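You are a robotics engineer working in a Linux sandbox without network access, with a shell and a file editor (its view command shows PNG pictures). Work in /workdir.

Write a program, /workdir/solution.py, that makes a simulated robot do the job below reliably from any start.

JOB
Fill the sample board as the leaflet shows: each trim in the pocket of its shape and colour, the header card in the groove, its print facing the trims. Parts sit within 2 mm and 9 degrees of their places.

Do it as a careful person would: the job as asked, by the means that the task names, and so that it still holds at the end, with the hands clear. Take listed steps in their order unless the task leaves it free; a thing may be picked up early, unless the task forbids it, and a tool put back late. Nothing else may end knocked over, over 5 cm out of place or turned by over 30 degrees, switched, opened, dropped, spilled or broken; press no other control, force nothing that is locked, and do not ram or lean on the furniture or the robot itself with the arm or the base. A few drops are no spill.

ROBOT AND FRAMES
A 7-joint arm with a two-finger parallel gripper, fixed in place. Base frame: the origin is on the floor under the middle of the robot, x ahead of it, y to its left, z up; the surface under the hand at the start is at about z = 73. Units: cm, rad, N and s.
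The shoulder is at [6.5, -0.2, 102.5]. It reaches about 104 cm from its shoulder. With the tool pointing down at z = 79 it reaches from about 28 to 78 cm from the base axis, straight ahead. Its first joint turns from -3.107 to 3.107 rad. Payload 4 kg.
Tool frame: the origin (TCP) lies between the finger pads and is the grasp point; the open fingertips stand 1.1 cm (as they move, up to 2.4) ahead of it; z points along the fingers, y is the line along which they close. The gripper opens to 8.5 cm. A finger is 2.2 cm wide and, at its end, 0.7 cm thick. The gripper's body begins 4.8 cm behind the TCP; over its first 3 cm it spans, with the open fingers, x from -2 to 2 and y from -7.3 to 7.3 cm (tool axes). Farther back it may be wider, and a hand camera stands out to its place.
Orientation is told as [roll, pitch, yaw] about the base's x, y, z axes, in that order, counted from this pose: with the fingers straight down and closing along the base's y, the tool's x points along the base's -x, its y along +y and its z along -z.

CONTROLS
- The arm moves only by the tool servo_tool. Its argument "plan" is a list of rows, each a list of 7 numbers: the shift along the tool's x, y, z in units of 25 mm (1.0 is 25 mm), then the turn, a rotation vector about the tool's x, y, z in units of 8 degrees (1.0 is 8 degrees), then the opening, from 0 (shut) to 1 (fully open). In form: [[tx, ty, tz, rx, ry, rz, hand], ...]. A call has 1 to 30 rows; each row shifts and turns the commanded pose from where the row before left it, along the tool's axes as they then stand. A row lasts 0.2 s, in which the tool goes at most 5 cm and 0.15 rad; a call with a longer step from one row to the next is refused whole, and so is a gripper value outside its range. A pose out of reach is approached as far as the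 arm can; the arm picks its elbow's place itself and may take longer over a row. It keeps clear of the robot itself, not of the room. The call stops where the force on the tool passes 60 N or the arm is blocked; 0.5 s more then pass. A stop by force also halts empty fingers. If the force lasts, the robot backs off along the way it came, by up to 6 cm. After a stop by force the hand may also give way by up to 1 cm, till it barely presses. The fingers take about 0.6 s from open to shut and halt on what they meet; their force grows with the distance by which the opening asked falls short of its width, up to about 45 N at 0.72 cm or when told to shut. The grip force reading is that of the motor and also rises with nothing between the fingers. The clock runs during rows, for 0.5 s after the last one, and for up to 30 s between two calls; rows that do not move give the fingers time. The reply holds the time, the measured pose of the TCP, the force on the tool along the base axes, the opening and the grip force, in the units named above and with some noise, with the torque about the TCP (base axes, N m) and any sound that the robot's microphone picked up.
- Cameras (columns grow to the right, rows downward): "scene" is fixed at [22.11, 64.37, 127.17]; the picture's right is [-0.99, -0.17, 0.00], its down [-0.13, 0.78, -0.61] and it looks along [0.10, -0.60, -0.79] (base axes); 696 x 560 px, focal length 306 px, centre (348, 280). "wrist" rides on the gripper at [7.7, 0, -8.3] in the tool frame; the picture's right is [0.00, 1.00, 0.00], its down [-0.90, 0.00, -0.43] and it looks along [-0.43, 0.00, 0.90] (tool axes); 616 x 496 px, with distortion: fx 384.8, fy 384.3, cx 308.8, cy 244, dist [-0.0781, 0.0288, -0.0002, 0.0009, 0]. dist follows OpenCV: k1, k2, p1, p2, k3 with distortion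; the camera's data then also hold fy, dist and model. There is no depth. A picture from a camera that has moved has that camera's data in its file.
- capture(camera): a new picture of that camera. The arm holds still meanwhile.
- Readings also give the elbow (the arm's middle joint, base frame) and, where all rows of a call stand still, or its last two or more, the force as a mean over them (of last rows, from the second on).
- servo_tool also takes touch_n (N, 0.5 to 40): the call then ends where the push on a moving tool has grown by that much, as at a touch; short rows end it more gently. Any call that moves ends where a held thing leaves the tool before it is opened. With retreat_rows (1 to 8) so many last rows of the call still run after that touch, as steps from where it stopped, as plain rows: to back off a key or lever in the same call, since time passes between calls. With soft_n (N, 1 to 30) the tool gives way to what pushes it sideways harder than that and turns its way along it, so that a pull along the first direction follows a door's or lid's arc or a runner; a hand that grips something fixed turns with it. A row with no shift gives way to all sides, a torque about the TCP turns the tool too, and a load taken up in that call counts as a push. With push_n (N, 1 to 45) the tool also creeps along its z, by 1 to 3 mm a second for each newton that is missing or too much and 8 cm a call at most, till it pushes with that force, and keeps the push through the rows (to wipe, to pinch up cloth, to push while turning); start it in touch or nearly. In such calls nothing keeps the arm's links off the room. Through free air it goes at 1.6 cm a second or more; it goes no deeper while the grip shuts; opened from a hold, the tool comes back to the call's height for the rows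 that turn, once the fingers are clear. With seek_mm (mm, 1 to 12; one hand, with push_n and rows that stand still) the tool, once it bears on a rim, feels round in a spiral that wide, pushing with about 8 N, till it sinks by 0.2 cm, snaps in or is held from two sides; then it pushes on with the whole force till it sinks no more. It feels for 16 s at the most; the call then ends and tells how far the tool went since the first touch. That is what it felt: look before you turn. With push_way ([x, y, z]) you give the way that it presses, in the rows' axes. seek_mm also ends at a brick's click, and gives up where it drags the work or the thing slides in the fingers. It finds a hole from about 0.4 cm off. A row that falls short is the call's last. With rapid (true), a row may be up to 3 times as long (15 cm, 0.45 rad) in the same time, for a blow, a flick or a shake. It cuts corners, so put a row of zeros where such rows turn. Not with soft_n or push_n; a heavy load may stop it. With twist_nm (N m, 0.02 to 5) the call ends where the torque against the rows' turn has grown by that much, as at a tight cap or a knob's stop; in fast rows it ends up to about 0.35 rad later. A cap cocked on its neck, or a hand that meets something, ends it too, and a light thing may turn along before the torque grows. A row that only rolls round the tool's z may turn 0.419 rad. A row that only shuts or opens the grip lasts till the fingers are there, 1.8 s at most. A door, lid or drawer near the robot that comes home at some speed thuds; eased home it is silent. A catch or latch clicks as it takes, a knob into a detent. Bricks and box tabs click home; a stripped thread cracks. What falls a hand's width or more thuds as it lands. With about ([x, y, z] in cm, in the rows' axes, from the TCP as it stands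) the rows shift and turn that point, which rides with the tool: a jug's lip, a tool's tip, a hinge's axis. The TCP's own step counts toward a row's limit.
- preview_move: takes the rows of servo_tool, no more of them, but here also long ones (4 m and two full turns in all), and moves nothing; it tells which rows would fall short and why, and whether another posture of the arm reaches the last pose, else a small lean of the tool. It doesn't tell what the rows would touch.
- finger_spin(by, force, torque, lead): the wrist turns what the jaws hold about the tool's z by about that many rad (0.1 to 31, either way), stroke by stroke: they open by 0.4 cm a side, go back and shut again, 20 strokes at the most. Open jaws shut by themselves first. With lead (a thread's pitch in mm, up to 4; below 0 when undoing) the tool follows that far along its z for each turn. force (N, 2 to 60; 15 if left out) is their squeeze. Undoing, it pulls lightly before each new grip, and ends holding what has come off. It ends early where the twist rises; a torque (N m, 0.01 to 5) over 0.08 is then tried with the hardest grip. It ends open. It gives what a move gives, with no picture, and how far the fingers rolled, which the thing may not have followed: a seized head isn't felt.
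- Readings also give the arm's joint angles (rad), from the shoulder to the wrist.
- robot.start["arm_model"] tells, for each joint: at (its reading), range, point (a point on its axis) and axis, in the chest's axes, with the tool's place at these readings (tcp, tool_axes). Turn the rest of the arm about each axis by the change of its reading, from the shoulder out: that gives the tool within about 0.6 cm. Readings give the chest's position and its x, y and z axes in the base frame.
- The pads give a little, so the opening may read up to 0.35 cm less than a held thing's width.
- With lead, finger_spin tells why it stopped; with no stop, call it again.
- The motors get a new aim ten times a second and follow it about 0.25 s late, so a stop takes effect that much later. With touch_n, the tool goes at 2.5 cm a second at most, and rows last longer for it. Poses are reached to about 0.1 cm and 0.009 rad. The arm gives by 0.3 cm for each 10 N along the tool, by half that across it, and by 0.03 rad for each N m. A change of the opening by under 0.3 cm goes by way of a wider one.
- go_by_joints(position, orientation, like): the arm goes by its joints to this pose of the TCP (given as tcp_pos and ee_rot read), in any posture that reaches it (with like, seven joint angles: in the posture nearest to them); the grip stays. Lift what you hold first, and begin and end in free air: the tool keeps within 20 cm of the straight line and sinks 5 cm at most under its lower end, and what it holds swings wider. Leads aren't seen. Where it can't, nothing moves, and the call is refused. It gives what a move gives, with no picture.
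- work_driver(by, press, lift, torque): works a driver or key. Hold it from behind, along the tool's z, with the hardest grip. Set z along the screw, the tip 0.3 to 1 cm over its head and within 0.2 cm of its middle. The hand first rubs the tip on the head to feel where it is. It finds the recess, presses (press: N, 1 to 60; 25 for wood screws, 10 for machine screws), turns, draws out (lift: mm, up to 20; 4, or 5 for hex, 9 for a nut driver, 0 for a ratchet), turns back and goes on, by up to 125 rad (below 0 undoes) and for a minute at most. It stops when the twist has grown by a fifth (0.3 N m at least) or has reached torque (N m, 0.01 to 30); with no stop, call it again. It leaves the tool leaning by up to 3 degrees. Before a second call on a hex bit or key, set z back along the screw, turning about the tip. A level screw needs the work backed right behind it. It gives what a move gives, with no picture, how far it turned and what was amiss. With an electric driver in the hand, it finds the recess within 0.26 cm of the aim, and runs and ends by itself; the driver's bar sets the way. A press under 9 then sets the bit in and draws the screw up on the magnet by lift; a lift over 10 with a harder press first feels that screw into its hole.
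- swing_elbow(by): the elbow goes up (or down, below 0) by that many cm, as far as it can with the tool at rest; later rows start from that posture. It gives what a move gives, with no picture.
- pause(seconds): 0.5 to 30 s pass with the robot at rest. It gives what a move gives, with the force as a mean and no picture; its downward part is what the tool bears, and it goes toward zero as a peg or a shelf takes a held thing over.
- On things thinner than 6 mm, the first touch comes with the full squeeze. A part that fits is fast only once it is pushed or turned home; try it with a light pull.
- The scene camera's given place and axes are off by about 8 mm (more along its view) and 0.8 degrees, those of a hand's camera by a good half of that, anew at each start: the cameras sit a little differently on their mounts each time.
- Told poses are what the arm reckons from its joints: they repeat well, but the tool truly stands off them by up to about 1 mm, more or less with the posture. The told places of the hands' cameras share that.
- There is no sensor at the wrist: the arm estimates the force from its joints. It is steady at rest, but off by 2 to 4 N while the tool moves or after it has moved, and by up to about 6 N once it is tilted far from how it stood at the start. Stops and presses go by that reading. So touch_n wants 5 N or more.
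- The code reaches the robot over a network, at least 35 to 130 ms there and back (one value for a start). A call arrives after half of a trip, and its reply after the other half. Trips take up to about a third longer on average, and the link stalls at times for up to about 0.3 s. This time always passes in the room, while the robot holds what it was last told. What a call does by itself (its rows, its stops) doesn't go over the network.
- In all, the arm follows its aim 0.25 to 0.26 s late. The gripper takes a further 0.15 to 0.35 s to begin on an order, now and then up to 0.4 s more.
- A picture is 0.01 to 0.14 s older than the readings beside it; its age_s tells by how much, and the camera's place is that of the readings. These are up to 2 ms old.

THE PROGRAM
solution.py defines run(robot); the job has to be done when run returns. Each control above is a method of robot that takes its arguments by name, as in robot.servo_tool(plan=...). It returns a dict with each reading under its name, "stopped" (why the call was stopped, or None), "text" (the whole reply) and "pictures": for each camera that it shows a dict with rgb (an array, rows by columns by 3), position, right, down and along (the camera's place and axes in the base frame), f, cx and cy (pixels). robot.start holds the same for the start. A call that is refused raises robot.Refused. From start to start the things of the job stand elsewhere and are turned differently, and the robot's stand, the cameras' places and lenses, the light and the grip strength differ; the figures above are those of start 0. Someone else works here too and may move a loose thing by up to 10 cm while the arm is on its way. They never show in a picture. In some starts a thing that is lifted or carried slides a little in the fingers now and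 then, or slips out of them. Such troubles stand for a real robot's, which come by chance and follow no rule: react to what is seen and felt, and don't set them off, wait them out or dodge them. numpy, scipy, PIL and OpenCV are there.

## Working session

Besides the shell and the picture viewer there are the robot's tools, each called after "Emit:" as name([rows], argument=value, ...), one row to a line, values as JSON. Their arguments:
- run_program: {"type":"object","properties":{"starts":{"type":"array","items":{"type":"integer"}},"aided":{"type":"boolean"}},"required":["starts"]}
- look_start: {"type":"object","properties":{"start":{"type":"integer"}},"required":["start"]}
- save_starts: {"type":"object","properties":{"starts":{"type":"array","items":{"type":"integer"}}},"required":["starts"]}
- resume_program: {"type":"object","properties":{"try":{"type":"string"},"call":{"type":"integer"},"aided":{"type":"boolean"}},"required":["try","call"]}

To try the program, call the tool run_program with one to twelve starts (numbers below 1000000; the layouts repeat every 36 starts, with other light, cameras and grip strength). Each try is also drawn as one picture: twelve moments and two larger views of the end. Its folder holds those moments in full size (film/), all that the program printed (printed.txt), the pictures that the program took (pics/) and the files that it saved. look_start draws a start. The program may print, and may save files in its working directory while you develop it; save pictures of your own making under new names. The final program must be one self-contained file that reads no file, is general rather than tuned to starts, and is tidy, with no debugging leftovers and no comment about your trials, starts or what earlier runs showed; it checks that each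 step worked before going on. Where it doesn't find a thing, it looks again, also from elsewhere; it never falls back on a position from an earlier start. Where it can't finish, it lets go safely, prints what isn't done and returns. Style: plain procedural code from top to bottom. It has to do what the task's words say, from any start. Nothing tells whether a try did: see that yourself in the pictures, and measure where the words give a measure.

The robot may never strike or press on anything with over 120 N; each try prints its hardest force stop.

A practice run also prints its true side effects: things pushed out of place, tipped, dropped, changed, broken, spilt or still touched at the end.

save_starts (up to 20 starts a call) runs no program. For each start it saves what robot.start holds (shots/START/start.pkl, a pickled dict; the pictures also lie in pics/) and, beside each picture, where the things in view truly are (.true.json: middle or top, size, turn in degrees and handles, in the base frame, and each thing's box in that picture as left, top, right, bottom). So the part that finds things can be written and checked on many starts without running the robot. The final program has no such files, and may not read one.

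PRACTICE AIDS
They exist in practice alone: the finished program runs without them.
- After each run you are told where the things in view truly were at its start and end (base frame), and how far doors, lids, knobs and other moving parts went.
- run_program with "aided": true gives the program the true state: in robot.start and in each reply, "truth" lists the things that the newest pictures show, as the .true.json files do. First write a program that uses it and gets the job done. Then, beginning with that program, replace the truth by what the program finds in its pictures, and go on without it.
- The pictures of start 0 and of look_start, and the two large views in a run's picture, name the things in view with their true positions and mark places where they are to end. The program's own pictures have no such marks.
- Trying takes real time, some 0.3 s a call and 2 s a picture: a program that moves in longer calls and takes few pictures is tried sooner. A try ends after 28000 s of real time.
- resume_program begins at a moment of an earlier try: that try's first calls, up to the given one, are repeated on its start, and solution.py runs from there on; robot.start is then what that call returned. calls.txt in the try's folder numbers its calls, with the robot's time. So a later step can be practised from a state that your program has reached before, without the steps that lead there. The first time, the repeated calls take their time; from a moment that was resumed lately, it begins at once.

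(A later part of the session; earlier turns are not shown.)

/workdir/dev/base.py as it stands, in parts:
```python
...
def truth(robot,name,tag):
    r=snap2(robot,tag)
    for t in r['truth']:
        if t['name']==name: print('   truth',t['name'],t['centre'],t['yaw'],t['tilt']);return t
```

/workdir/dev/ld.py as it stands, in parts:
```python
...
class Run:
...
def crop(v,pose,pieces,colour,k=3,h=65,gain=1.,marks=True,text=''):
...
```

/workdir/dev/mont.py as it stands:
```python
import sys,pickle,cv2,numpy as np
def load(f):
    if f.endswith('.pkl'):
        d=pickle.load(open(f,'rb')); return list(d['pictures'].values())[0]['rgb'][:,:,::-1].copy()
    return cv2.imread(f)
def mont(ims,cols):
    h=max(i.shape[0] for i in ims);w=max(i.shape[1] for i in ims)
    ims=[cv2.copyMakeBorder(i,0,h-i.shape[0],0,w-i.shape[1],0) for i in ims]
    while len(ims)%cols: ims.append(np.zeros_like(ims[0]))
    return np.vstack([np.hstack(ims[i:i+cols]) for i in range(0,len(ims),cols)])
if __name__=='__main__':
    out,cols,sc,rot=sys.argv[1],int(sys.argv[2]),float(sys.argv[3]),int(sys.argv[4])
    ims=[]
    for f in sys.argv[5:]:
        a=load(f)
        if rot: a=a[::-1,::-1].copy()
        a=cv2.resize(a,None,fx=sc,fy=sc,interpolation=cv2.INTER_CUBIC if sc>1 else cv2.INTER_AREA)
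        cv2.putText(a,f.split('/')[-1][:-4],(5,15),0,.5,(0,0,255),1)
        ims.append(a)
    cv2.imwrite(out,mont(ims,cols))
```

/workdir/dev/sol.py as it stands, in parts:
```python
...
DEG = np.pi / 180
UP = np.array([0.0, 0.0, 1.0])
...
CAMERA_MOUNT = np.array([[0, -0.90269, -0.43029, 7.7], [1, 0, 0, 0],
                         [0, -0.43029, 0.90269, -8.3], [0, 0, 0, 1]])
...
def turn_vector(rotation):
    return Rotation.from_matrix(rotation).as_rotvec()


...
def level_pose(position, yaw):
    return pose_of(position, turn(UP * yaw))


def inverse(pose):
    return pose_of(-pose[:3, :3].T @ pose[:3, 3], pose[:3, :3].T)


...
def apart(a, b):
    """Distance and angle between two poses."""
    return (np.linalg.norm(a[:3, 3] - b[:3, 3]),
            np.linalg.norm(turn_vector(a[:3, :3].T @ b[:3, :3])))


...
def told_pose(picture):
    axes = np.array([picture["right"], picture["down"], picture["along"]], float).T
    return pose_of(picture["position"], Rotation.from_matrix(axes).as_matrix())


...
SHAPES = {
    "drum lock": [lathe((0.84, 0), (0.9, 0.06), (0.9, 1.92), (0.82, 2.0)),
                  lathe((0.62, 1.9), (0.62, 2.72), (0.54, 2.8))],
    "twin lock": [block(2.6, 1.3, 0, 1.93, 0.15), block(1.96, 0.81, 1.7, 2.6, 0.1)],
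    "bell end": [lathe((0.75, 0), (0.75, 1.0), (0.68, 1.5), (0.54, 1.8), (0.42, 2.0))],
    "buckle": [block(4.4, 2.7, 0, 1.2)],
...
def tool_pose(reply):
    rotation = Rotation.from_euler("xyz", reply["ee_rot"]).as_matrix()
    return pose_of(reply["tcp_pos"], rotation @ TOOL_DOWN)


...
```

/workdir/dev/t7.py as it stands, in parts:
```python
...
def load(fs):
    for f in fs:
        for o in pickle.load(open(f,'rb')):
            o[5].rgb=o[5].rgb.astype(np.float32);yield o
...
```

```bash
cd /workdir; cat parts/70_survey.py parts/80_act.py
```

```text
# ---------------------------------------------------------------- looking round

SURVEY = ((0, -12), (-24, -12), (-24, 3), (-24, 18), (0, 17), (22, 18), (22, 3), (22, -12))
OUTSKIRTS = ((0, 0), (42, -14), (42, 22), (10, 20), (-10, 20), (-42, 18), (-42, -12))


def assume_board(job, board):
    """Take a pose for the board, and keep clear of where things may stand round it."""
    job.board, job.table_z = board, board[2, 3] - FACE_HEIGHT
    job.fixtures = {name: board @ pose_of((*side, -FACE_HEIGHT)) for name, (_, side, _) in FIXTURES.items()}


def find_board(job):
    """Find the board from high above, where the scene camera shows it or else along the table."""
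    face_z, scene = ROUGH_TABLE_Z + FACE_HEIGHT, job.robot.start["pictures"]["scene"]
    assume_board(job, spot_board(make_view(scene, told_pose(scene)), face_z)[1])
    sweep = [np.r_[job.arm.shoulder[:2] + 48 * COMPASS[index], face_z] for index in (4, 2, 0, -2, -4)]
    for spot in [job.board[:3, 3]] + sweep:
        view = view_of(job, spot, 41)
        score, board = spot_board(view, face_z, spot[:2], (40, 40))
        dbg("find", score, board[:3, 3])  #DBG
        if score > 0.45 and fit_rims(view, board) is not None:
            assume_board(job, board)
            return True
    return False


def measure_board(job):
    """Calibrate the hand's camera on the board, at last with the fingertips on its face.

    Gives the views, or none if they don't agree with each other.
    """
    middle, side = job.board[:3, 3], 1 if job.reply["joint angles"][6] > 0 else -1
    yaw, near = heading(job.arm.shoulder - middle), round(heading(job.board[:, 0]) / DEG)
    views, sights = [], []
    for spin, pitch, distance in ((130, 0, 25), (60, 5, 23), (0, 20, 25), (-60, 0, 23), (-130, 5, 23)):
        view = view_of(job, middle, distance, yaw + side * spin * DEG, pitch * DEG)
        guess = spot_board(view, middle[2], middle[:2], (26, 26), range(near - 8, near + 9, 4))[1]
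        camera = camera_over_board(view, guess)
        views.append(view)
        if camera is not None:
            sights.append((view.tool, camera))
    if len(sights) < 4:
        return []
    mount, board, miss = calibrate(sights, job.board)
    dbg("calib", mount[:3, 3], board[:3, 3], len(sights), miss)  #DBG
    if miss > 0.3:
        return []
    assume_board(job, board)
    job.opening = 0.0
    travel(job, hand_pose(carry(board, (0, -0.25, tip_reach(0) + 1.5)), lean_and_yaw(job.aim)[1]))
    set_opening(job, 0.0)
    touched = touch_down(job, 3.0)
    close = look(job)
    glide(job, shifted(job.aim, 6 * UP))
    board[2, 3] = close.tool[2, 3] - tip_reach(0)
    mount, board, _ = calibrate(sights, board)
    close.pose = close.tool @ mount
    seen = fit_rims(close, board, reaches=(14, 7, 3, 2))
    dbg("face", board[2, 3] - 74.8, _, None if seen is None else seen[:3, 3] - board[:3, 3])  #DBG
    if not touched or seen is None:
        return []
    job.mount = shifted(mount, (seen[2, 3] - board[2, 3]) * UP)
    assume_board(job, board)
    for view in views:
        view.pose = view.tool @ job.mount
    return views


def survey(job):
    """Find and measure the board, then what stands and lies round it. True if that worked."""
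    near = measure_board(job) if find_board(job) else []
    if not near:
        return False
    wide = [view_of(job, carry(job.board, (*spot, -FACE_HEIGHT)), 33) for spot in SURVEY]
    job.columns = column_colours(near, job.board)
    for name, (shape, _, mix) in FIXTURES.items():
        job.fixtures[name] = fit_fixture(wide, job.fixtures[name], shape, mix)[0]
    card, contrast = fit_fixture(near + wide, job.board @ pose_of((0, 15, -1)), CARD_PRINT, PRINT_MIX)
    dbg("card", card[:3, 3], contrast, {n: (inverse(job.board) @ p)[:2, 3] for n, p in job.fixtures.items()})  #DBG
    job.parts[-1].pose = card if contrast > 0.3 else job.fixtures["holder"] @ pose_of(HOLDER_FLOOR * UP)
    job.fixtures["holder"] = shifted(job.parts[-1].pose, -HOLDER_FLOOR * UP)
    spot_trims(job, near + wide)
    return True


def regain_board(job):
    """Find the board afresh from higher up, with the grip as it is."""
    glide(job, shifted(job.aim, 12 * UP), 2.5)
    view = look(job)
    follow_board(job, view, spot_board(view, job.board[2, 3], job.board[:2, 3], (30, 30))[1])


def how_it_lies(job, views, part, guess):
    """A trim's pose near a guess, level or askew on something, or None if the views don't show it."""
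    starts = [guess] + [best_rest(group, part.kind)[1] for group in sightings(job, views, part.colour)
                        if np.linalg.norm(group.spot - guess[:3, 3]) < 6]
    fits = []
    for start in starts:
        level = abs(wrap(np.arccos(np.clip(start[2, 2], -1, 1)), np.pi / 2)) < 0.01
        pose, share = fit_part(job, views, part, start, sliding(part.kind, start), reaches=(16, 8, 4, 2))
        fits.append((share + 0.08 * level, pose))
        for start in (start, pose):
            pose, share = fit_part(job, views, part, start, ANY_WAY, reaches=(12, 8, 5, 3, 2))
            fits.append((share, pose))
    share, pose = max(fits, key=lambda fit: fit[0])
    dbg("inspect", np.array([fit[0] for fit in fits]), pose[2, :3], err(part, pose))  #DBG
    return pose if share > 0.55 else None


def inspect(job, part, guess):
    """Look at a trim from three sides to tell where it is."""
    middle = middle_of(part.kind, guess)
    yaw = heading(job.arm.shoulder - middle)
    views = [view_of(job, middle, 20, yaw + spin * DEG, pitch * DEG)
             for spin, pitch in ((55, 0), (0, 45), (-55, 0))]
    part.pose, part.seated = guess, False
    if floor_under(job, middle) == job.board[2, 3]:
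        follow_board(job, views[1])
    part.pose = None
    if not check_seat(job, views, part):
        part.pose = how_it_lies(job, views, part, guess)
        spot_trims(job, views)


def search_for(job, part):
    """Look for a trim under the hand, then all over the table. True if it turns up."""
    spots = [carry(job.board, (*spot, -FACE_HEIGHT)) for spot in SURVEY + OUTSKIRTS]
    last = np.r_[job.tool[:2, 3], job.table_z]
    for spot in [last] + sorted(spots, key=lambda spot: np.linalg.norm(spot - last)):
        view = view_of(job, spot, 30)
        spot_trims(job, [view])
        guesses = [part.pose] if part.pose is not None else [
            best_rest(group, part.kind)[1] for group in sightings(job, [view], part.colour)]
        for guess in guesses[:2]:
            inspect(job, part, guess)
            if part.pose is not None:
                return True
    return False


# ---------------------------------------------------------------- moving the trims

HOVER = 3.5
SUNK = 0.22


def holding(job, part):
    return job.reply["opening"] > 0.6 * part.width and "left the tool" not in str(job.reply["stopped"])


def let_go(job, play=RELEASE_PLAY):
    """Open a little and draw the fingers straight up."""
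    set_opening(job, job.reply["opening"] + play)
    send(job, [shifted(job.aim, rise * UP) for rise in (0.2, 0.6, 1.2, 2.2, HOVER, HOVER)])


def set_down_here(job):
    touch_down(job, job.tool[2, 3] - job.table_z, 0.2)
    let_go(job)


def sees_in_place(job, view, part, reaches):
    """Refine a lying trim's pose from a close view. False if it is no longer about where it was."""
    if out_of_sight(job, obstacles(job, without=part), part.kind, part.pose, view.tool):
        return True
    pose, share = fit_part(job, [view], part, part.pose, sliding(part.kind, part.pose), reaches=reaches)
    distance, angle = apart(pose, part.pose)
    dbg("see", share, pose[:2, 3] - part.pose[:2, 3], angle / DEG, err(part, pose))  #DBG
    part.pose = pose if share > 0.38 else None
    return part.pose is not None and distance < 0.5 and angle < 15 * DEG


def between_pads(job, part):
    """A part's pose in the tool frame once the pads have centred it and turned it square to them."""
    pose = inverse(job.tool) @ part.pose
    middle = middle_of(part.kind, pose) * (1, 0, 1)
    axis = pose[:3, 2 if part.kind in ROUND else abs(pose[1, :3]).argmax()]
    square = unit(axis * ((1, 0, 1) if part.kind in ROUND else (0, 1, 0)))
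    rotation = turn(unit(np.cross(axis, square)) * np.arccos(min(axis @ square, 1))) @ pose[:3, :3]
    return pose_of(middle - rotation[:, 2] * SIZES[part.kind][2] / 2, rotation)


def pick_up(job, part, move):
    """Take a trim as planned, looking at it on the way down. True if it is in the fingers."""
    grip = inverse(part.pose) @ move.pick
    job.opening = move.opening
    if not travel(job, shifted(move.pick, HOVER * UP)):
        return False
    view = look(job)
    there = sees_in_place(job, view, part, (10, 5, 3, 2))
    if spot_trims(job, [view]) or not there:
        return False
    tool = part.pose @ grip
    glide(job, shifted(tool, HOVER * UP))
    if (not feel_down(job, HOVER, 0.4) and sees_in_place(job, look(job), part, (6, 3, 2))
            and apart(part.pose @ grip, job.tool)[0] < 0.4):
        set_opening(job, 0.0)
        dbg("closed", job.reply["opening"], job.reply["contact_force"])  #DBG
        widest = move.width + 0.45 if move.final else move.opening - 0.3
        if move.width - 0.45 < job.reply["opening"] < widest:
            part.in_hand, part.width, part.misses = between_pads(job, part), job.reply["opening"], 0
            return True
        part.misses += 1
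        set_opening(job, move.opening)
    glide(job, shifted(tool, HOVER * UP), 2.0)
    inspect(job, part, tool @ inverse(grip))
    return False


def track_held(job, view, part):
    """Note how far the held trim has slid down between the pads, if the camera sees it from the side."""
    before = view.tool @ part.in_hand
    pose, share = fit_part(job, [view], part, before, (0, 0, 0.3, 0, 0, 0), reaches=(14, 7, 3, 2))
    slid = before[2, 3] - pose[2, 3]
    dbg("held", share, slid, unit(view.pose[:3, 3] - pose[:3, 3])[2], err(part, before))  #DBG
    seen = share > 0.4 and unit(view.pose[:3, 3] - pose[:3, 3])[2] < 0.94
    part.pose = pose if seen and 0.08 < slid < 1.2 else before
    part.in_hand = inverse(view.tool) @ part.pose


def seated_tool(job, part):
    """The tool's pose with the held part in its place, by the least turn."""
    place = place_of(job, part)
    spin = heading((inverse(place) @ job.tool @ part.in_hand)[:, 0])
    if part.kind != "bell end":
        spin -= wrap(spin, np.pi)
    return place @ level_pose((0, 0, 0), spin) @ inverse(part.in_hand)


def lower_into(job, tool, depth, spread):
    """Sink the held part toward the tool's goal. Gives how far the tool stays above that.

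    Where the part meets the rim, it is rubbed lightly round an ellipse with the half axes in spread.
    """
    if not glide(job, shifted(tool, (job.aim[2, 3] - tool[2, 3]) * UP), 0.3):
        return np.inf
    if not feel_down(job, max(job.aim[2, 3] - tool[2, 3] - depth - 0.3, 0.1), 0.15):
        above = shifted(tool, (depth + 0.25) * UP)
        send(job, [above] + line(above, shifted(tool, -0.1 * UP), 0.08), pressing=True, touch_n=5)
    height = job.tool[2, 3] - tool[2, 3]
    dbg("  sunk", job.tool[:3, 3] - tool[:3, 3], job.reply["contact_force"])  #DBG
    if height < 0.12:
        return height
    rows = int(np.linalg.norm(spread[0]) * 250)
    spiral = [shifted(tool, (1 - t) * np.array([np.cos(t * rows / 2.5), np.sin(t * rows / 2.5)]) @ spread
                      + (height - 0.08 - 0.07 * t) * UP) for t in np.linspace(0, 1, rows)]
    send(job, spiral, pressing=True, touch_n=14)
    dbg("  rubbed", job.tool[:3, 3] - tool[:3, 3], job.reply["contact_force"])  #DBG
    glide(job, shifted(tool, (job.tool[2, 3] - tool[2, 3]) * UP))
    send(job, line(job.aim, shifted(tool, (min(height - depth, 0) - 0.1) * UP), 0.08), pressing=True, touch_n=5)
    dbg("  sunk again", job.tool[:3, 3] - tool[:3, 3], job.reply["contact_force"])  #DBG
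    return job.tool[2, 3] - tool[2, 3]


def put_in_pocket(job, part, tool):
    """Carry the held trim to its pocket and seat it. True if it went in and was let go."""
    for attempt, radius in enumerate((0.12, 0.22)):
        if not travel(job, shifted(tool, (POCKET_DEPTH + 1.2) * UP), part) or not holding(job, part):
            return False
        view = look(job)
        track_held(job, view, part)
        if not follow_board(job, view) and attempt == 0:
            regain_board(job)
            tool = seated_tool(job, part)
            continue
        tool = seated_tool(job, part)
        height = lower_into(job, tool, POCKET_DEPTH, radius * np.eye(3)[:2])
        if not holding(job, part):
            return False
        if height < SUNK:
            let_go(job)
            view = look(job)
            part.pose = place_of(job, part)
            follow_board(job, view)
            if not check_seat(job, [view], part):
                inspect(job, part, part.pose)
            return True
        look(job)  #DBG
        dbg("  low", err(part, job.tool @ part.in_hand))  #DBG
    return False


def put_down(job, part, tool):
    """Set the held trim down by touch where the tool's pose says. True if that spot was still free."""
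    if not travel(job, shifted(tool, HOVER * UP), part) or not holding(job, part):
        return False
    view = look(job)
    track_held(job, view, part)
    if spot_trims(job, [hiding(view, [corners_of(part)])]):
        return False
    feel_down(job, HOVER - 1.2, 0.3)
    touch_down(job, job.aim[2, 3] - tool[2, 3] + 0.7)
    dbg("put down", job.tool[:3, 3] - tool[:3, 3], job.reply["contact_force"])  #DBG
    part.pose = job.tool @ part.in_hand
    let_go(job, PICK_PLAY)
    inspect(job, part, part.pose)
    return True


def give_up_hold(job, part):
    """Put the trim down on a free spot if it is still held; if it isn't, it has to be looked for."""
    for _ in range(3):
        part.pose = None
        if not holding(job, part):
            return
        solids, points = obstacles(job), hand_points(part.width + PICK_PLAY)
        pose = job.tool @ part.in_hand
        goals = spot_goals(part, pose, np.eye(3), free_spots(job, solids, pose[:3, 3]))
        tools = [(cost, goal @ inverse(part.in_hand)) for cost, goal in goals]
        tools.sort(key=lambda pair: pair[0] + awkwardness(job, solids, pair[1], points))
        if tools and put_down(job, part, tools[0][1]):
            return
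    part.pose = None
    set_down_here(job)


def drag_out(job, part):
    """Draw a trim that can't be gripped into the open, under a light press. True if there was a way."""
    drag = plan_drag(job, part)
    if drag is None:
        return False
    dbg("DRAG", drag.shift @ job.board[:3, :3], np.arcsin(drag.tool[2, 0]) / DEG)  #DBG
    set_opening(job, 0.0)
    if travel(job, shifted(drag.tool, 1.5 * UP)) and touch_down(job, 2.2):
        pressed = shifted(job.aim, -0.15 * UP)
        send(job, [pressed] + line(pressed, shifted(pressed, drag.shift), 0.2), pressing=True, touch_n=12)
    glide(job, shifted(job.aim, HOVER * UP), 0.5)
    inspect(job, part, shifted(part.pose, drag.shift))
    return True


def place_trim(job, part):
    for _ in range(12):
        if (part.pose is None and not search_for(job, part)) or part.seated:
            return
        move = plan_move(job, part)
        dbg("PLAN", part.colour, part.kind, job.reply["time"], carry(inverse(job.board), part.pose[:3, 3]), part.pose[2, 2], move and (move.final, move.cost, move.width, np.arcsin(move.pick[2, 0]) / DEG))  #DBG
        if move is None:
            if not drag_out(job, part):
                return
        elif pick_up(job, part, move):
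            if not (put_in_pocket if move.final else put_down)(job, part, move.put):
                give_up_hold(job, part)
```

```bash
cd /workdir; cat parts/85_card.py parts/90_run.py; cat dev/tail.py dev/build.sh dev/ed.py dev/show.sh
```

```text
# ---------------------------------------------------------------- moving the card

CARD_TOP = rectangle_rim(0, 0, 14.0, 0.3, 0.04, outward=-1) + (0, 0, 5.5, 0, 0, 0)
CARD_OPENING = 2.2


def tipped(pose, side, angle):
    """The card's pose turned in its plane about the bottom corner on that side, which stays lowest."""
    corner = pose_of((7.0 * side, 0, 0))
    return pose @ corner @ pose_of(rotation=turn((0, side * angle, 0))) @ inverse(corner)


def front_view(job, pose):
    return view_of(job, carry(pose, (0, -2, 2)), 24, heading(pose[:, 1]), -12 * DEG)


def fit_card(job, view, card, pose, slack):
    """The card's pose refined on the top and the sides of its print, and the share that agrees."""
    view = hiding(view, [carry(pose, block(16.0, 0.6, -0.5, 1.2))])
    return fit_part(job, [view], card, pose, slack, axes=pose[:3, :3], reaches=(10, 5, 3, 2))


def card_in_groove(job, card):
    """Look for the card in the groove, level or with a corner up on its end. True if it is there."""
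    place = place_of(job, card)
    view = front_view(job, place)
    guesses = [tipped(place, side, GROOVE_END_HEIGHT / 14) for side in (0, -1, 1)]
    fits = [fit_card(job, view, card, guess, (0.3, 0.02, 0.02, 0.05, 0.002, 0)) for guess in guesses]
    pose, share = max(fits, key=lambda fit: fit[1])
    off = (middle_of("card", pose) - middle_of("card", place)) @ place[:3, :3]
    dbg("groove card", np.array([fit[1] for fit in fits]), off, turn_vector((inverse(place) @ pose)[:3, :3]) / DEG)  #DBG
    card.pose = pose if share > 0.5 else None
    card.seated = share > 0.5 and (abs(off) < (0.3, 0.18, 0.2)).all()
    return share > 0.5


def card_in_holder(job, card):
    """Look for the card's print on either side of its holder. True if it is there."""
    for yaw in (0, np.pi):
        guess = job.fixtures["holder"] @ level_pose(HOLDER_FLOOR * UP, yaw)
        view = front_view(job, guess)
        guess = fit_fixture([view], guess, CARD_PRINT, PRINT_MIX)[0]
        pose, share = fit_card(job, view, card, guess, (0.3, 0.3, 0.02, 0, 0.01, 0.03))
        dbg("holder card", share, pose[:3, 3] - guess[:3, 3], err(card, pose))  #DBG
        if share > 0.6:
            card.pose = pose
            job.fixtures["holder"] = level_pose(np.r_[pose[:2, 3], job.table_z], heading(pose[:, 0]))
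            return True
    return False


def card_grip(job, card):
    """The best hold on the card's top edge, with the camera just over one end: its cost, the tool's
    pose and the card's pose in the hand. At the limit of the arm's reach, hand and card lean a little."""
    solids, points = obstacles(job, without=card), hand_points(CARD_OPENING)
    options = []
    for yaw, pitch, lean in product((0, np.pi), np.arange(-20, 31, 10) * DEG, np.arange(-8, 9, 2) * DEG):
        grip = hand_pose((np.cos(yaw), 0, 3.7), yaw, pitch) @ pose_of(-UP * tip_reach(0.3))
        tools = nudged(card.pose, (0, 0, 0, lean, 0, 0)) @ grip, place_of(job, card) @ grip
        cost = sum(awkwardness(job, solids, tool, points, lift=0.0) for tool in tools)
        options.append((cost + 6 * abs(pitch) + 20 * abs(lean), tools[0], inverse(grip)))
    return min(options, key=lambda option: option[0])


def track_card(view, card, pose):
    """Refine the card's pose on the end of its top edge under the camera. True if it shows there."""
    end = np.array([7 * np.sign(view.tool[:3, 0] @ pose[:3, 0]), 0, 5.5])
    fit = fit_rims(view, pose, CARD_TOP[CARD_TOP[:, 0] / end[0] > 0.65], (14, 7, 3, 2))
    dbg("top edge", None if fit is None else ((inverse(pose) @ fit)[:3, 3], apart(pose, fit)[1] / DEG))  #DBG
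    if fit is not None:
        seen = at_height(view, [project(view, carry(fit, end))], carry(pose, end)[2])[0]
        pose = pose @ pose_of((carry(inverse(pose), seen) - end) * (1, 0, 0))
        dbg("  end", carry(inverse(pose), seen), err(card, pose))  #DBG
    card.pose, card.in_hand = pose, inverse(view.tool) @ pose
    return fit is not None


def pick_up_card(job, card):
    """Take the card by its top edge and draw it up. True if it is in the fingers."""
    cost, tool, in_hand = card_grip(job, card)
    dbg("grip", cost, lean_and_yaw(tool)[0] / DEG)  #DBG
    job.opening = CARD_OPENING
    if not (cost < np.inf and travel(job, shifted(tool, HOVER * UP)) and track_card(look(job), card, card.pose)):
        return False
    if not feel_down(job, HOVER, 0.3):
        set_opening(job, 0.0)
        card.in_hand, card.width = in_hand, 0.3
        dbg("closed", job.reply["opening"], job.reply["contact_force"])  #DBG
        if holding(job, card):
            glide(job, shifted(job.aim, 1.5 * UP), 0.3)
            return holding(job, card)
    let_go(job, PICK_PLAY)
    return False


def square_card(job, card):
    """Stand the held card on a rail of the groove, which sets it level between the pads, and measure
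    it there, with the dark groove behind its top edge. True if its place in the hand is then known."""
    side = np.copysign(0.5, (inverse(card.in_hand) @ job.mount)[1, 3] - 0.1)
    rail = pose_of((0, side, GROOVE_DEPTH))
    if not (travel(job, shifted(place_of(job, card) @ rail @ inverse(card.in_hand), 1.5 * UP), card)
            and touch_down(job, 2.5) and holding(job, card)):
        return False
    view = look(job)
    card.pose = job.tool @ card.in_hand
    follow_board(job, view)
    slid = card.pose[2, 3] - (place_of(job, card) @ rail)[2, 3]
    dbg("on rail", slid, job.reply["contact_force"], side)  #DBG
    return track_card(view, card, shifted(card.pose, -slid * UP)) or abs(slid) < 0.2


def slot_card(job, card, reach):
    """Dip one corner into the groove, slide it up to the groove's end and lay the card level.

    reach is how far it feels to the sides and toward that end. Gives the height at which it stays.
    """
    place = place_of(job, card)
    side = 1 if (job.arm.shoulder - place[:3, 3]) @ place[:3, 0] > 0 else -1

    def tool(x, y, z, angle):
        return tipped(place @ pose_of((side * x, y, z)), side, angle * DEG) @ inverse(card.in_hand)

    send(job, [shifted(job.aim, 0.6 * UP)] + [tool(-0.5, 0, z, 4) for z in (1.6, 1.5, 1.3, 1.3)])
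    dip = [tool(-0.5, 0.7 * reach * np.sin(row * np.pi / 4) * (1 - row / 36), z, 4)
           for row, z in enumerate(np.linspace(1.1, 0.4, 25))]
    slide = [tool(x, 0, 0.4, 4) for x in np.linspace(-0.4, reach, 6)]
    lay = [tool(reach, 0, 0.3 + angle / 40, angle) for angle in np.arange(4, -0.1, -0.5)]
    if send(job, dip + slide + lay, pressing=True, touch_n=12):
        dbg("  laid", (inverse(tool(0, 0, 0, 0) @ card.in_hand) @ job.tool @ card.in_hand)[:3, 3], job.reply["contact_force"] @ place[:3, :3], side)  #DBG
        look(job)  #DBG
        send(job, [tool(reach * max(z, 0) / 0.3, 0, z, 0) for z in np.arange(0.25, -0.12, -0.05)],
             pressing=True, touch_n=8)
    dbg("  slotted", (inverse(place) @ job.tool @ card.in_hand)[:3, 3], job.reply["contact_force"] @ place[:3, :3])  #DBG
    return (job.tool @ card.in_hand)[2, 3] - place[2, 3]


def put_in_groove(job, card):
    """Seat the held card in the groove, or else stand it back in its holder, and let go."""
    for reach, enough in ((0.14, 0.15), (0.25, 0.15), (0.14, 0.5), (0.3, 0.5)):
        if square_card(job, card) and slot_card(job, card, reach) < enough or not holding(job, card):
            break
    else:
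        holder = job.fixtures["holder"] @ pose_of(HOLDER_FLOOR * UP)
        travel(job, shifted(holder @ inverse(card.in_hand), 2.0 * UP), card)
        touch_down(job, 2.5)
    let_go(job, PICK_PLAY)


def place_card(job, card):
    for attempt in range(6):
        places = (card_in_groove, card_in_holder) if attempt else (card_in_holder, card_in_groove)
        if not any(found(job, card) for found in places) or card.seated:
            return
        if pick_up_card(job, card):
            put_in_groove(job, card)


# ---------------------------------------------------------------- the job

def check_board(job):
    """Look over the whole board, and closely at any trim that doesn't seem to be in its place."""
    doubtful = [part for part in job.parts[:-1] if part.seated]
    for spin in (70 * DEG, -70 * DEG):
        view = view_of(job, job.board[:3, 3], 28, heading(job.board[:, 1]) + spin, 0.0)
        if not follow_board(job, view):
            regain_board(job)
        doubtful = [part for part in doubtful if not check_seat(job, [view], part)]
    for part in doubtful:
        inspect(job, part, part.pose)


def fill_board(job):
    for _ in range(3):
        for part in job.parts:
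            if not part.seated:
                (place_card if part.kind == "card" else place_trim)(job, part)
        check_board(job)
        if all(part.seated for part in job.parts):
            return


def run(robot):
    start = robot.start
    tool = tool_pose(start)
    parts = [SimpleNamespace(kind=kind, colour=colour, pose=None, seated=False, misses=0)
             for kind, colour in [*product(KINDS, COLOURS), ("card", "header")]]
    job = SimpleNamespace(robot=robot, reply=start, arm=measure_arm(start), tool=tool, aim=tool, parts=parts,
                          opening=FULL_OPENING, mount=inverse(tool) @ told_pose(start["pictures"]["wrist"]))
    JOB.append(job)  #DBG
    try:
        if any(survey(job) for _ in range(3)):
            fill_board(job)
        else:
            print("The sample board was not found.")
    except robot.Refused as refusal:
        print(f"The robot refused a move: {refusal}")
        job.aim = job.tool
        if job.opening == 0:
            set_down_here(job)
    for part in job.parts:
        if not part.seated:
            print(f"Not done: the {part.colour} {part.kind} is not in its place.")


# ---- development only: record every reply
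import pickle as _pk, time as _tm, traceback as _tb
np.set_printoptions(suppress=True, precision=3, linewidth=250, legacy='1.25')
_run = run
TRUTH = {}
JOB = []
BUDGET = 700
DROP = 0.0
_T0 = _tm.time()
_L = []
_F = [None]
def _fmt(a):
    if isinstance(a, (float, np.floating)): return '%.3f' % a
    if isinstance(a, tuple): return '(' + ' '.join(_fmt(x) for x in a) + ')'
    return str(a)
def dbg(*a):
    if _F[0] is None: _F[0] = open('dbg.txt', 'w')
    print('c%d p%d' % (len(_L) - 1, sum(1 for x in _L if x[0] == 'capture')), *[_fmt(x) for x in a], file=_F[0], flush=True)
def err(part, pose):
    t = TRUTH.get(part.colour + ' ' + part.kind)
    return '' if t is None else 'err %s tilt %s' % ((middle_of(part.kind, pose) - t['centre']).round(2), t['tilt'])
_ARMED = []; _RNG = []; _travel = travel
def travel(job, goal, held=None):
    if held is not None and held.kind != 'card' and _RNG[0].random() < DROP: _ARMED.append(1)
    return _travel(job, goal, held)
class _Rec:
    def __init__(s, robot):
        s.r = robot; s.start = robot.start; s.Refused = robot.Refused; s.keep('start', {}, robot.start)
    def keep(s, name, kw, r):
        d = dict(r); d['pictures'] = {c: {k: v for k, v in p.items() if k != 'rgb'} for c, p in r.get('pictures', {}).items()}
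        if name == 'capture' and JOB:
            d['job'] = _pk.dumps({k: v for k, v in vars(JOB[0]).items() if k not in ('robot', 'reply')} | {'reply': {k: v for k, v in JOB[0].reply.items() if k != 'pictures'}})
        _L.append((name, kw, d))
        if r.get('pictures'):
            for t in r.get('truth') or []: TRUTH[t['name']] = t
    def __getattr__(s, name):
        def f(**kw):
            if len(_L) > BUDGET or _tm.time() - _T0 > 2400: raise RuntimeError('budget')
            if name == 'servo_tool' and _ARMED:
                _ARMED.clear(); plan = kw['plan']; k = int(_RNG[0].integers(1, max(len(plan) - 4, 2))); w = (JOB[0].reply['opening'] + 1.2) / 8.53
                kw = dict(plan=plan[:k] + [row[:6] + [w] for row in plan[k:k + 3]])
                s.keep(name, kw, s.r.servo_tool(**kw)); kw = dict(plan=[[0] * 7] * 3)
                r = dict(s.r.servo_tool(**kw)); r['stopped'] = 'INJECTED: the held thing left the tool'; s.keep(name, kw, r); return r
            r = getattr(s.r, name)(**kw); s.keep(name, kw, r); return r
        return f
def run(robot):
    _RNG.append(np.random.default_rng(int(np.asarray(robot.start['pictures']['wrist']['rgb']).sum()) + 1))
    rec = _Rec(robot); t = _tm.time()
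    try: _run(rec)
    finally:
        _pk.dump(_L, open('log.pkl', 'wb')); print('real', round(_tm.time() - t), 'cpu', round(_tm.process_time()))
cd /workdir; cat parts/[0-9]*.py dev/tail.py > solution.py
(cat parts/[0-9]*.py; printf '\ndef dbg(*a): print(*a)\ndef err(*a): return ""\nJOB=[]\ndef FORCE(r,*a): return r\n') > dev/sol.py
cat parts/[0-9]*.py | grep -v '#DBG' > dev/final.py
def sub(f,a,b,n=1):
    import glob
    p=glob.glob(f'/workdir/parts/{f}*')[0];s=open(p).read();assert a in s,(f,a);open(p,'w').write(s.replace(a,b) if n==0 else s.replace(a,b,n))
def fn(f,name,text):
    import glob,re
    p=glob.glob(f'/workdir/parts/{f}*')[0];s=open(p).read();a=s.index(f'def {name}(');m=re.search(r'\n\n\n',s[a:]);b=a+m.end() if m else len(s)
    open(p,'w').write(s[:a]+(text.strip('\n')+('\n\n\n' if m else '\n') if text else '')+s[b:])
# compact digest of a run: only what is unusual
for d in /workdir/runs/$1; do echo "== $d"; python /workdir/dev/digest.py $d $2; done
```

```bash
cd /workdir; grep -n -A75 'c254 p73 PLAN yellow buckle' runs/021_start23/dbg.txt | grep -v 'seat?' | cut -c1-220; grep -E 'face|calib' runs/021_*/dbg.txt
```

```text
166:c254 p73 PLAN yellow buckle 445.500 [-26.98  21.46  -1.81] 1.000 (False 4.655 4.400 -5.000)
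167-c256 p73 elbow 1.696 0.196 (0.049 0.001) None [1.072, 1.274, -0.236, 0.461, 0.297, 1.368, 2.196]
168-c258 p74 see 1.000 [-0.015  0.026] 0.508 err [ 0.14 -0.06  0.03] tilt 0
169-c261 p75 see 0.998 [0.02  0.003] 0.189 err [ 0.16 -0.05  0.03] tilt 0
170-c262 p75 closed 4.390 [-2.3, -1.1, 2.3]
171-c264 p76 held 1.000 -0.023 0.779 err [ 0.03 -0.07 -0.01] tilt 0
172-c266 p76 STOP stopped in row 18: the force on the tool changed by as much  0.681 0.001 [-1.3, -0.2, 2.7] 4.390 [1.11, 1.037, 0.113, 1.1, -0.086, 1.094, 0.284]
173-c267 p76 STOP stopped in row 7: the force on the tool changed by as much a 0.700 0.001 [-1.9, -1.3, 3.8] 4.390 [1.11, 1.037, 0.112, 1.096, -0.086, 1.096, 0.284]
174-c267 p76 put down [ 0.033 -0.015 -0.02 ] [-1.9, -1.3, 3.8]
175-c273 p77 elbow 4.746 0.246 (0.057 0.002) None [0.541, 0.785, -0.157, 1.815, -1.161, 0.588, 2.213]
176-c277 p78 elbow 3.815 0.215 (0.094 0.002) None [1.168, 0.895, 0.271, 1.159, -0.23, 1.112, -0.801]
180-c279 p79 inspect [0.678 0.868 0.866 0.682 0.866 0.86 ] [0.028 0.065 0.997] err [-0.01  0.03  0.25] tilt 0
181-c279 p79 PLAN yellow buckle 497.200 [-20.936  10.133  -1.182] 0.997 (True 4.000 2.700 5.000)
182-c281 p80 see 0.956 [ 0.139 -0.109] 0.348 err [ 0.12 -0.08  0.25] tilt 0
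183-c284 p81 see 0.865 [ 0.063 -0.008] 0.200 err [ 0.19 -0.08  0.25] tilt 0
184-c285 p81 closed 0.000 [-1.4, -1.7, 5.6]
185-c291 p82 elbow 6.431 0.371 (0.067 0.003) None [0.457, 0.916, -0.182, 1.574, -0.902, 0.864, 2.208]
186-c295 p83 elbow 3.226 0.416 (0.078 0.004) None [1.175, 0.897, 0.293, 1.15, -0.253, 1.129, -0.787]
190-c297 p84 inspect [0.052 0.047 0.043 0.748 0.898 0.894] [-0.064 -0.04   0.997] err [ 0.01 -0.03  0.16] tilt 0
191-c297 p84 PLAN yellow buckle 530.400 [-21.924  12.     -1.272] 0.997 (False -2.401 4.400 15.000)
192-c299 p85 see 0.980 [0.015 0.055] 0.664 err [0.02 0.02 0.16] tilt 0
193-c302 p86 see 0.901 [0.052 0.036] 0.577 err [0.07 0.06 0.16] tilt 0
194-c303 p86 closed 4.390 [-1.8, -0.7, 4.1]
195-c305 p87 held 0.937 0.047 0.913 err [-0.02  0.01  0.2 ] tilt 2
196-c307 p87 STOP stopped in row 18: the force on the tool changed by as much  0.693 0.006 [-0.3, -1.4, 1.4] 4.390 [0.974, 0.873, -0.08, 1.527, 0.005, 0.525, 0.25]
197-c308 p87 STOP stopped in row 8: the force on the tool changed by as much a 0.701 0.009 [-1.3, -1.6, 2.5] 4.390 [0.972, 0.871, -0.082, 1.531, 0.007, 0.52, 0.25]
198-c308 p87 put down [ 0.042  0.063 -0.015] [-1.3, -1.6, 2.5]
199-c314 p88 elbow 6.941 0.351 (0.066 0.002) None [0.463, 0.915, -0.171, 1.581, -0.922, 0.866, 2.231]
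200-c318 p89 elbow 3.134 0.624 (0.047 0.002) None [1.199, 0.901, 0.347, 1.155, -0.304, 1.131, -0.754]
204-c320 p90 inspect [0.949 0.969 0.969 0.792 0.962 0.967] [-0.032 -0.03   0.999] err [ 0.04 -0.01  0.17] tilt 0
205-c320 p90 PLAN yellow buckle 576.500 [-20.784  10.054  -1.263] 0.999 (True 3.252 2.700 5.000)
206-c322 p91 see 1.000 [ 0.06  -0.075] 0.321 err [ 0.1  -0.08  0.17] tilt 0
207-c325 p92 see 0.962 [ 0.021 -0.003] 0.156 err [ 0.12 -0.09  0.17] tilt 0
208-c326 p92 closed 2.680 [-2.1, -0.2, 2.7]
209-c328 p93 held 0.783 0.053 0.845 err [-0.04  0.04  0.22] tilt 3
210-c328 p93 board ([ 0.041  0.007 -0.039] 0.028)
211-c331 p93 STOP stopped in row 8: the force on the tool changed by as much a 0.532 0.003 [-0.3, 0.4, 2.9] 2.680 [0.464, 0.698, -0.34, 1.929, 0.311, 0.569, 1.353]
212-c331 p93   sunk [-0.041  0.07   0.426] [-0.3, 0.4, 2.9]
213-c332 p93   rubbed [0.009 0.    0.316] [-3.3, 4.6, 0.4]
214-c334 p93 STOP stopped in row 6: the force on the tool changed by as much a 0.367 0.003 [-1.1, 3.5, 1.3] 2.680 [0.461, 0.702, -0.34, 1.929, 0.312, 0.565, 1.353]
215-c334 p93   sunk again [0.019 0.01  0.266] [-1.1, 3.5, 1.3]
216-c335 p94   low err [-0.05  0.07  0.17] tilt 2
217-c337 p95 held 0.836 0.052 0.845 err [-0.08  0.03  0.17] tilt 2
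218-c337 p95 board ([ 0.033 -0.063 -0.003] 0.238)
219-c340 p95 STOP stopped in row 7: the force on the tool changed by as much a 0.522 0.002 [-1.8, 0.9, 1.2] 2.680 [0.456, 0.7, -0.347, 1.929, 0.319, 0.569, 1.356]
220-c340 p95   sunk [-0.024  0.049  0.419] [-1.8, 0.9, 1.2]
221-c342 p95   rubbed [ 0.006 -0.021  0.329] [-2.5, 2.6, 1.7]
222-c344 p95 STOP stopped in row 6: the force on the tool changed by as much a 0.379 0.002 [-0.8, 0.2, 1.8] 2.680 [0.452, 0.703, -0.351, 1.93, 0.325, 0.565, 1.353]
223-c344 p95   sunk again [-0.004 -0.001  0.279] [-0.8, 0.2, 1.8]
224-c345 p96   low err [-0.03  0.07  0.18] tilt 2
225-c347 p97 held 0.882 0.025 0.844 err [0.01 0.08 0.22] tilt 2
226-c349 p97 STOP stopped in row 15: the force on the tool changed by as much  0.916 0.007 [-0.8, -0.6, 3.8] 2.680 [1.129, 0.705, -0.014, 1.899, 0.005, 0.482, 0.157]
227-c350 p97 STOP stopped in row 6: the force on the tool changed by as much a 0.927 0.009 [-1.0, 0.4, 2.5] 2.680 [1.121, 0.705, -0.021, 1.899, 0.003, 0.478, 0.164]
228-c350 p97 put down [0.1   0.039 0.226] [-1.0, 0.4, 2.5]
232-c358 p100 inspect [0.892 0.994 0.994 1.074 0.994 0.992] [0. 0. 1.] err [ 0.05 -0.04  0.03] tilt 0
233-c358 p100 PLAN yellow buckle 658.000 [-20.68   -5.952  -1.368] 1.000 (True 2.526 2.700 5.000)
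234-c360 p100 elbow 3.084 0.374 (0.066 0.000) None [0.969, 0.635, -0.234, 1.915, 0.246, 0.534, -0.073]
235-c362 p101 see 0.985 [-0.007  0.031] 0.205 err [ 0.04 -0.01  0.03] tilt 0
236-c365 p102 see 0.982 [ 0.001 -0.014] 0.180 err [ 0.04 -0.02  0.03] tilt 0
237-c366 p102 closed 2.720 [0.1, -0.4, 4.2]
238-c368 p103 held 0.958 0.054 0.867 err [ 0.02 -0.07  0.06] tilt 0
239-c368 p103 board ([ 0.096 -0.047  0.018] 0.186)
240-c371 p103 STOP stopped in row 11: the force on the tool changed by as much  0.141 0.005 [-1.3, 0.0, 3.5] 2.720 [0.255, 0.777, -0.613, 1.923, 0.586, 0.625, 1.141]
241-c371 p103   sunk [0.046 0.003 0.034] [-1.3, 0.0, 3.5]
runs/021_start18/dbg.txt:c17 p6 calib [ 7.817 -0.509 -8.068] [ 47.13  -14.071  74.8  ] 5 0.029
runs/021_start18/dbg.txt:c23 p7 face -0.022 0.029 [-0.001 -0.035  0.008]
runs/021_start23/dbg.txt:c17 p6 calib [ 7.772  0.037 -8.289] [43.281 30.478 74.8  ] 5 0.034
runs/021_start23/dbg.txt:c23 p7 face 0.028 0.036 [-0.01   0.041  0.007]
```

```bash
cd /workdir/dev; sh show.sh '021_start18' | grep -v elbow; cat digest.py; ls ../runs | tail -30
```

```text
== /workdir/runs/021_start18
c3 p1 find 0.833 [46.6 -14.2 74.8]
c54 p19 PLAN yellow drum lock 102.300 [-27.922 -17.472 -1.77] 1.000 (True 1.416 1.800 -5.000)
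    c56 p20 see 0.000 [0. 0.] 67.000 err [-3.6 8.69 -0.02] tilt 0
c84 p28 PLAN blue drum lock 150.200 [25.803 1.451 -1.4] 1.000 (True 1.769 1.800 0.000)
    (cut short)
c100 p33 PLAN red twin lock 176.100 [-33.485 -4.775 -1.796] 1.000 (False 32.470 1.300 10.000)
c221 p67 PLAN blue bell end 380.700 [16.598 -5.103 -1.383] 1.000 (True 2.704 1.500 15.000)
c279 p83 PLAN blue buckle 478.600 [27.033 19.024 -1.792] 1.000 (True 2.724 2.700 10.000)
c298 p88 holder card 0.969 [0.093 -0.009 -0.002] 
    c319 p92 groove card [0.836 0.557 0.359] [0.086 0.057 0.001] [-1.127 0.042 -0.]
clean blocks 14 last c324 p94 board ([-0.098 -0.045 -0.015] -
import sys,re
L=open(sys.argv[1]+'/dbg.txt').read().split('\n');full=len(sys.argv)>2
num=lambda s:[float(x) for x in re.findall(r'-?\d+\.\d*',s)]
blocks=[[]]
for l in L:
    if ' PLAN ' in l or (' holder card' in l and not any('holder card' in x for x in blocks[-1])): blocks.append([])
    if l: blocks[-1].append(re.sub(r'\s+',' ',l).replace('[ ','[').replace(' ]',']'))
clean=0
for b in blocks:
    odd=[]
    for l in b:
        k=l.split()[2];n=num(l)
        if k=='STOP': bad='changed by' not in l
        elif k=='see': bad=n[0]<.6 or max(map(abs,n[1:3]))>.25
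        elif k=='held': bad=n[0]<.45 or abs(n[1])>.08 and n[2]<.94
        elif k=='sunk': bad=abs(n[2])>.13 or 'again' in l
        elif k=='seat?': bad=n[0]>0 and (n[0]<.65 or (n[1]**2+n[2]**2)**.5>.14)
        elif k=='board': bad='None' in l or max(map(abs,n[:3]))>.25
        elif k=='find': bad=n[0]<.6
        elif k=='top': bad='None' in l
        elif k=='calib': bad=n[-1]>.12
        elif k=='card': bad=len(n)<4 or n[3]<.4
        elif k=='holder': bad=n[0]<.75
        elif k=='grip': bad=n[0]>1 if n else True
        elif k=='on': bad=abs(n[0])>.12
        elif k=='slotted': bad=abs(n[2])>.12
        elif k=='put': bad=abs(n[2])>.3
        elif k=='inspect': bad=max(n[:3])<.8
        else: bad=k not in('laid','PLAN','closed','spot','face','end','rubbed')
        if bad: odd.append(l)
    if ' PLAN ' in b[0] and not any('seat?' in l for l in b) and not odd and not any('put down' in l for l in b): odd=['(cut short)']
    if odd or full:
        print(b[0][:120])
        for l in (b[1:] if full else odd): print('    '+l[:125])
    else: clean+=1
print('clean blocks',clean,'last',L[-2][:40])
012_start1
012_start13
012_start2
012_start4
012_start5
013_start11
013_start12
013_start15
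013_start16
013_start6
013_start8
014_start6
015_start12
016_start6
017_start12
018_start15
018_start18
018_start19
018_start20
018_start21
018_start23
019_start18
019_start21
019_start23
020_start19
020_start20
020_start4
020_start6
021_start18
021_start23
```

```bash
cd /workdir/dev; cat ld.py; cat > t33.py <<'E'
import pickle,sys,glob,numpy as np
from sol import *
np.set_printoptions(suppress=True,precision=3,linewidth=200)
for d in sorted(glob.glob('/workdir/runs/'+sys.argv[1])):
    L=pickle.load(open(d+'/log.pkl','rb'))
    m0=inverse(tool_pose(L[0][2]))@told_pose(L[0][2]['pictures']['wrist'])
    p=0;rows=[]
    for i,(n,kw,r) in enumerate(L):
        if n=='capture':
            p+=1
            j=i-1
            while L[j][0]=='capture': j-=1
            a=tool_pose(L[j][2])@m0; b=told_pose(r['pictures']['wrist'])
            dd,an=apart(a,b)
            rows.append((p,dd,an/DEG,L[j-1][0]=='swing_elbow'))
    rows=np.array(rows)
    print(d,'swing',rows[rows[:,3]>0][:,1:3].max(0) if (rows[:,3]>0).any() else None,'other',rows[rows[:,3]==0][:,1:3].max(0), np.median(rows[:,1:3],0))
    print(rows[(rows[:,0]>=77)&(rows[:,0]<=79)])
E
python t33.py '021*'
```

```text
from sol import *
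import sol,pickle,time,json,glob,sys
from mont import mont
np.set_printoptions(suppress=True,precision=2,linewidth=200,legacy='1.25')
def bgr(v): return v.rgb.clip(0,255).astype(np.uint8)[:,:,::-1].copy()
def quiet(): sol.dbg=lambda *a:None
class Run:
    def __init__(s,d):
        s.d=glob.glob(f'/workdir/runs/{d}')[0];s.L=pickle.load(open(s.d+'/log.pkl','rb'));s.cap=[None]+[i for i,x in enumerate(s.L) if x[0]=='capture']
        s.pics=sorted(glob.glob(s.d+'/pics/*wrist.png'),key=lambda f:int(f.split('/')[-1].split('_')[0]));s.lines=open(s.d+'/dbg.txt').read().split('\n')
    def __call__(s,p):
        d=s.L[s.cap[p]][2];job=SimpleNamespace(**pickle.loads(d['job']));pic=dict(d['pictures']['wrist']);pic['rgb']=cv2.imread(s.pics[p])[:,:,::-1]
        if not hasattr(job,'mount'): job.mount=CAMERA_MOUNT@job.correction
        job.robot=SimpleNamespace(capture=lambda camera:{'pictures':{'wrist':pic}})
        v=look(job);v.truth={t['name']:t for t in d.get('truth') or []};v.raw=pic['rgb']
        job.P={q.colour+' '+q.kind:q for q in job.parts}
        return job,v
def crop(v,pose,pieces,colour,k=3,h=65,gain=1.,marks=True,text=''):
    c=project(v,carry(pose,np.vstack(pieces).mean(0))).round()
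    M=np.array([[k,0,k*(h-c[0])],[0,k,k*(h-c[1])]],float);im=cv2.warpAffine((bgr(v)*gain).clip(0,255).astype(np.uint8),M,(int(2*h*k),int(2*h*k)),flags=cv2.INTER_CUBIC)
    if marks:
        S=silhouette(v,pose,pieces,2);hid=~in_sight(v,S[1])
        for p,hh in zip(S[1],hid): cv2.circle(im,tuple((M@[*p,1]).round().astype(int)),1,(255,255,0) if hh else (255,255,255),-1)
        for p in outline_edges(v,pose,pieces,colour,3)[0][1]: cv2.circle(im,tuple((M@[*p,1]).round().astype(int)),1,(255,0,255),-1)
    cv2.putText(im,text,(3,14),0,.5,(0,0,255),1)
    return im
/workdir/runs/021_start18 swing [0.214 0.159] other [0.251 0.192] [0.189 0.124]
[[77.     0.174  0.104  0.   ]
 [78.     0.147  0.149  0.   ]
 [79.     0.16   0.1    0.   ]]
/workdir/runs/021_start23 swing [0.245 0.166] other [0.225 0.191] [0.162 0.119]
[[77.     0.077  0.081  0.   ]
 [78.     0.155  0.099  1.   ]
 [79.     0.171  0.145  1.   ]]
```

```bash
cd /workdir/dev; cat > t33.py <<'E'
import pickle,sys,glob,numpy as np
from sol import *
np.set_printoptions(suppress=True,precision=3,linewidth=200)
for d in sorted(glob.glob('/workdir/runs/'+sys.argv[1])):
    L=pickle.load(open(d+'/log.pkl','rb'))
    p=0;rows=[]
    for i,(n,kw,r) in enumerate(L):
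        if n=='capture':
            p+=1
            j=i-1
            while L[j][0]=='capture': j-=1
            m=inverse(CAMERA_MOUNT)@inverse(tool_pose(L[j][2]))@told_pose(r['pictures']['wrist'])
            rows.append((p,L[j-1][0]=='swing_elbow',*m[:3,3],*turn_vector(m[:3,:3])/DEG, r['pictures']['wrist'].get('age_s',0)))
    rows=np.array(rows);rows[:,2:8]-=np.median(rows[:,2:8],0)
    s=rows[:,1]>0
    print(d,'swing',rows[s][:,2:8].std(0) if s.any() else None,'other',rows[~s][:,2:8].std(0))
    print(rows[(rows[:,0]>=77)&(rows[:,0]<=79)])
    print([k for k in L[-1][2]])
E
python t33.py '021*'
cat > t34.py <<'E'
from ld import *
R=Run('021_start23');ims=[]
for p in (77,78,79):
    job,v=R(p);t=v.truth.get('yellow buckle');print(t)
    pose=level_pose(np.array(t['centre'])-UP*.6,t['turn']*DEG)
    ims.append(crop(v,pose,SHAPES['buckle'],'yellow',k=3,h=70))
cv2.imwrite('/workdir/v/a.png',np.hstack(ims))
E
python t34.py
```

```text
/workdir/runs/021_start18 swing [0.059 0.081 0.035 0.081 0.067 0.052] other [0.059 0.039 0.028 0.065 0.044 0.035]
[[77.     0.    -0.031 -0.024 -0.006  0.03   0.022 -0.008  0.03 ]
 [78.     0.    -0.093 -0.031 -0.026  0.142  0.01  -0.003  0.041]
 [79.     0.    -0.123 -0.057 -0.033  0.086  0.004 -0.025  0.034]]
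['stopped', 'text', 'taken', 'truth', 'pictures', 'job']
/workdir/runs/021_start23 swing [0.058 0.067 0.037 0.048 0.044 0.035] other [0.052 0.052 0.027 0.041 0.043 0.04 ]
[[77.     0.    -0.007 -0.097 -0.022 -0.028 -0.037  0.001  0.033]
 [78.     1.    -0.031 -0.018  0.009 -0.096  0.085  0.01   0.051]
 [79.     1.     0.059  0.008  0.043  0.005 -0.031 -0.066  0.051]]
['stopped', 'text', 'taken', 'truth', 'pictures', 'job']
{'name': 'yellow buckle', 'centre': [35.8, 52.4, 74.0], 'size': [4.4, 2.7, 1.2], 'yaw': 164.0, 'tilt': 0, 'foot_top_z': [73.4, 74.6]}Traceback (most recent call last):
  File "/workdir/dev/t34.py", line 5, in <module>
    pose=level_pose(np.array(t['centre'])-UP*.6,t['turn']*DEG)
                                                ~^^^^^^^^
KeyError: 'turn'
```

```bash
cd /workdir/dev; sed -i "s/t\['turn'\]/t['yaw']/" t34.py; python t34.py
```

```text
{'name': 'yellow buckle', 'centre': [35.8, 52.4, 74.0], 'size': [4.4, 2.7, 1.2], 'yaw': 164.0, 'tilt': 0, 'foot_top_z': [73.4, 74.6]}
{'name': 'yellow buckle', 'centre': [35.8, 52.4, 74.0], 'size': [4.4, 2.7, 1.2], 'yaw': 164.0, 'tilt': 0, 'foot_top_z': [73.4, 74.6]}
{'name': 'yellow buckle', 'centre': [35.8, 52.4, 74.0], 'size': [4.4, 2.7, 1.2], 'yaw': 164.0, 'tilt': 0, 'foot_top_z': [73.4, 74.6]}
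```

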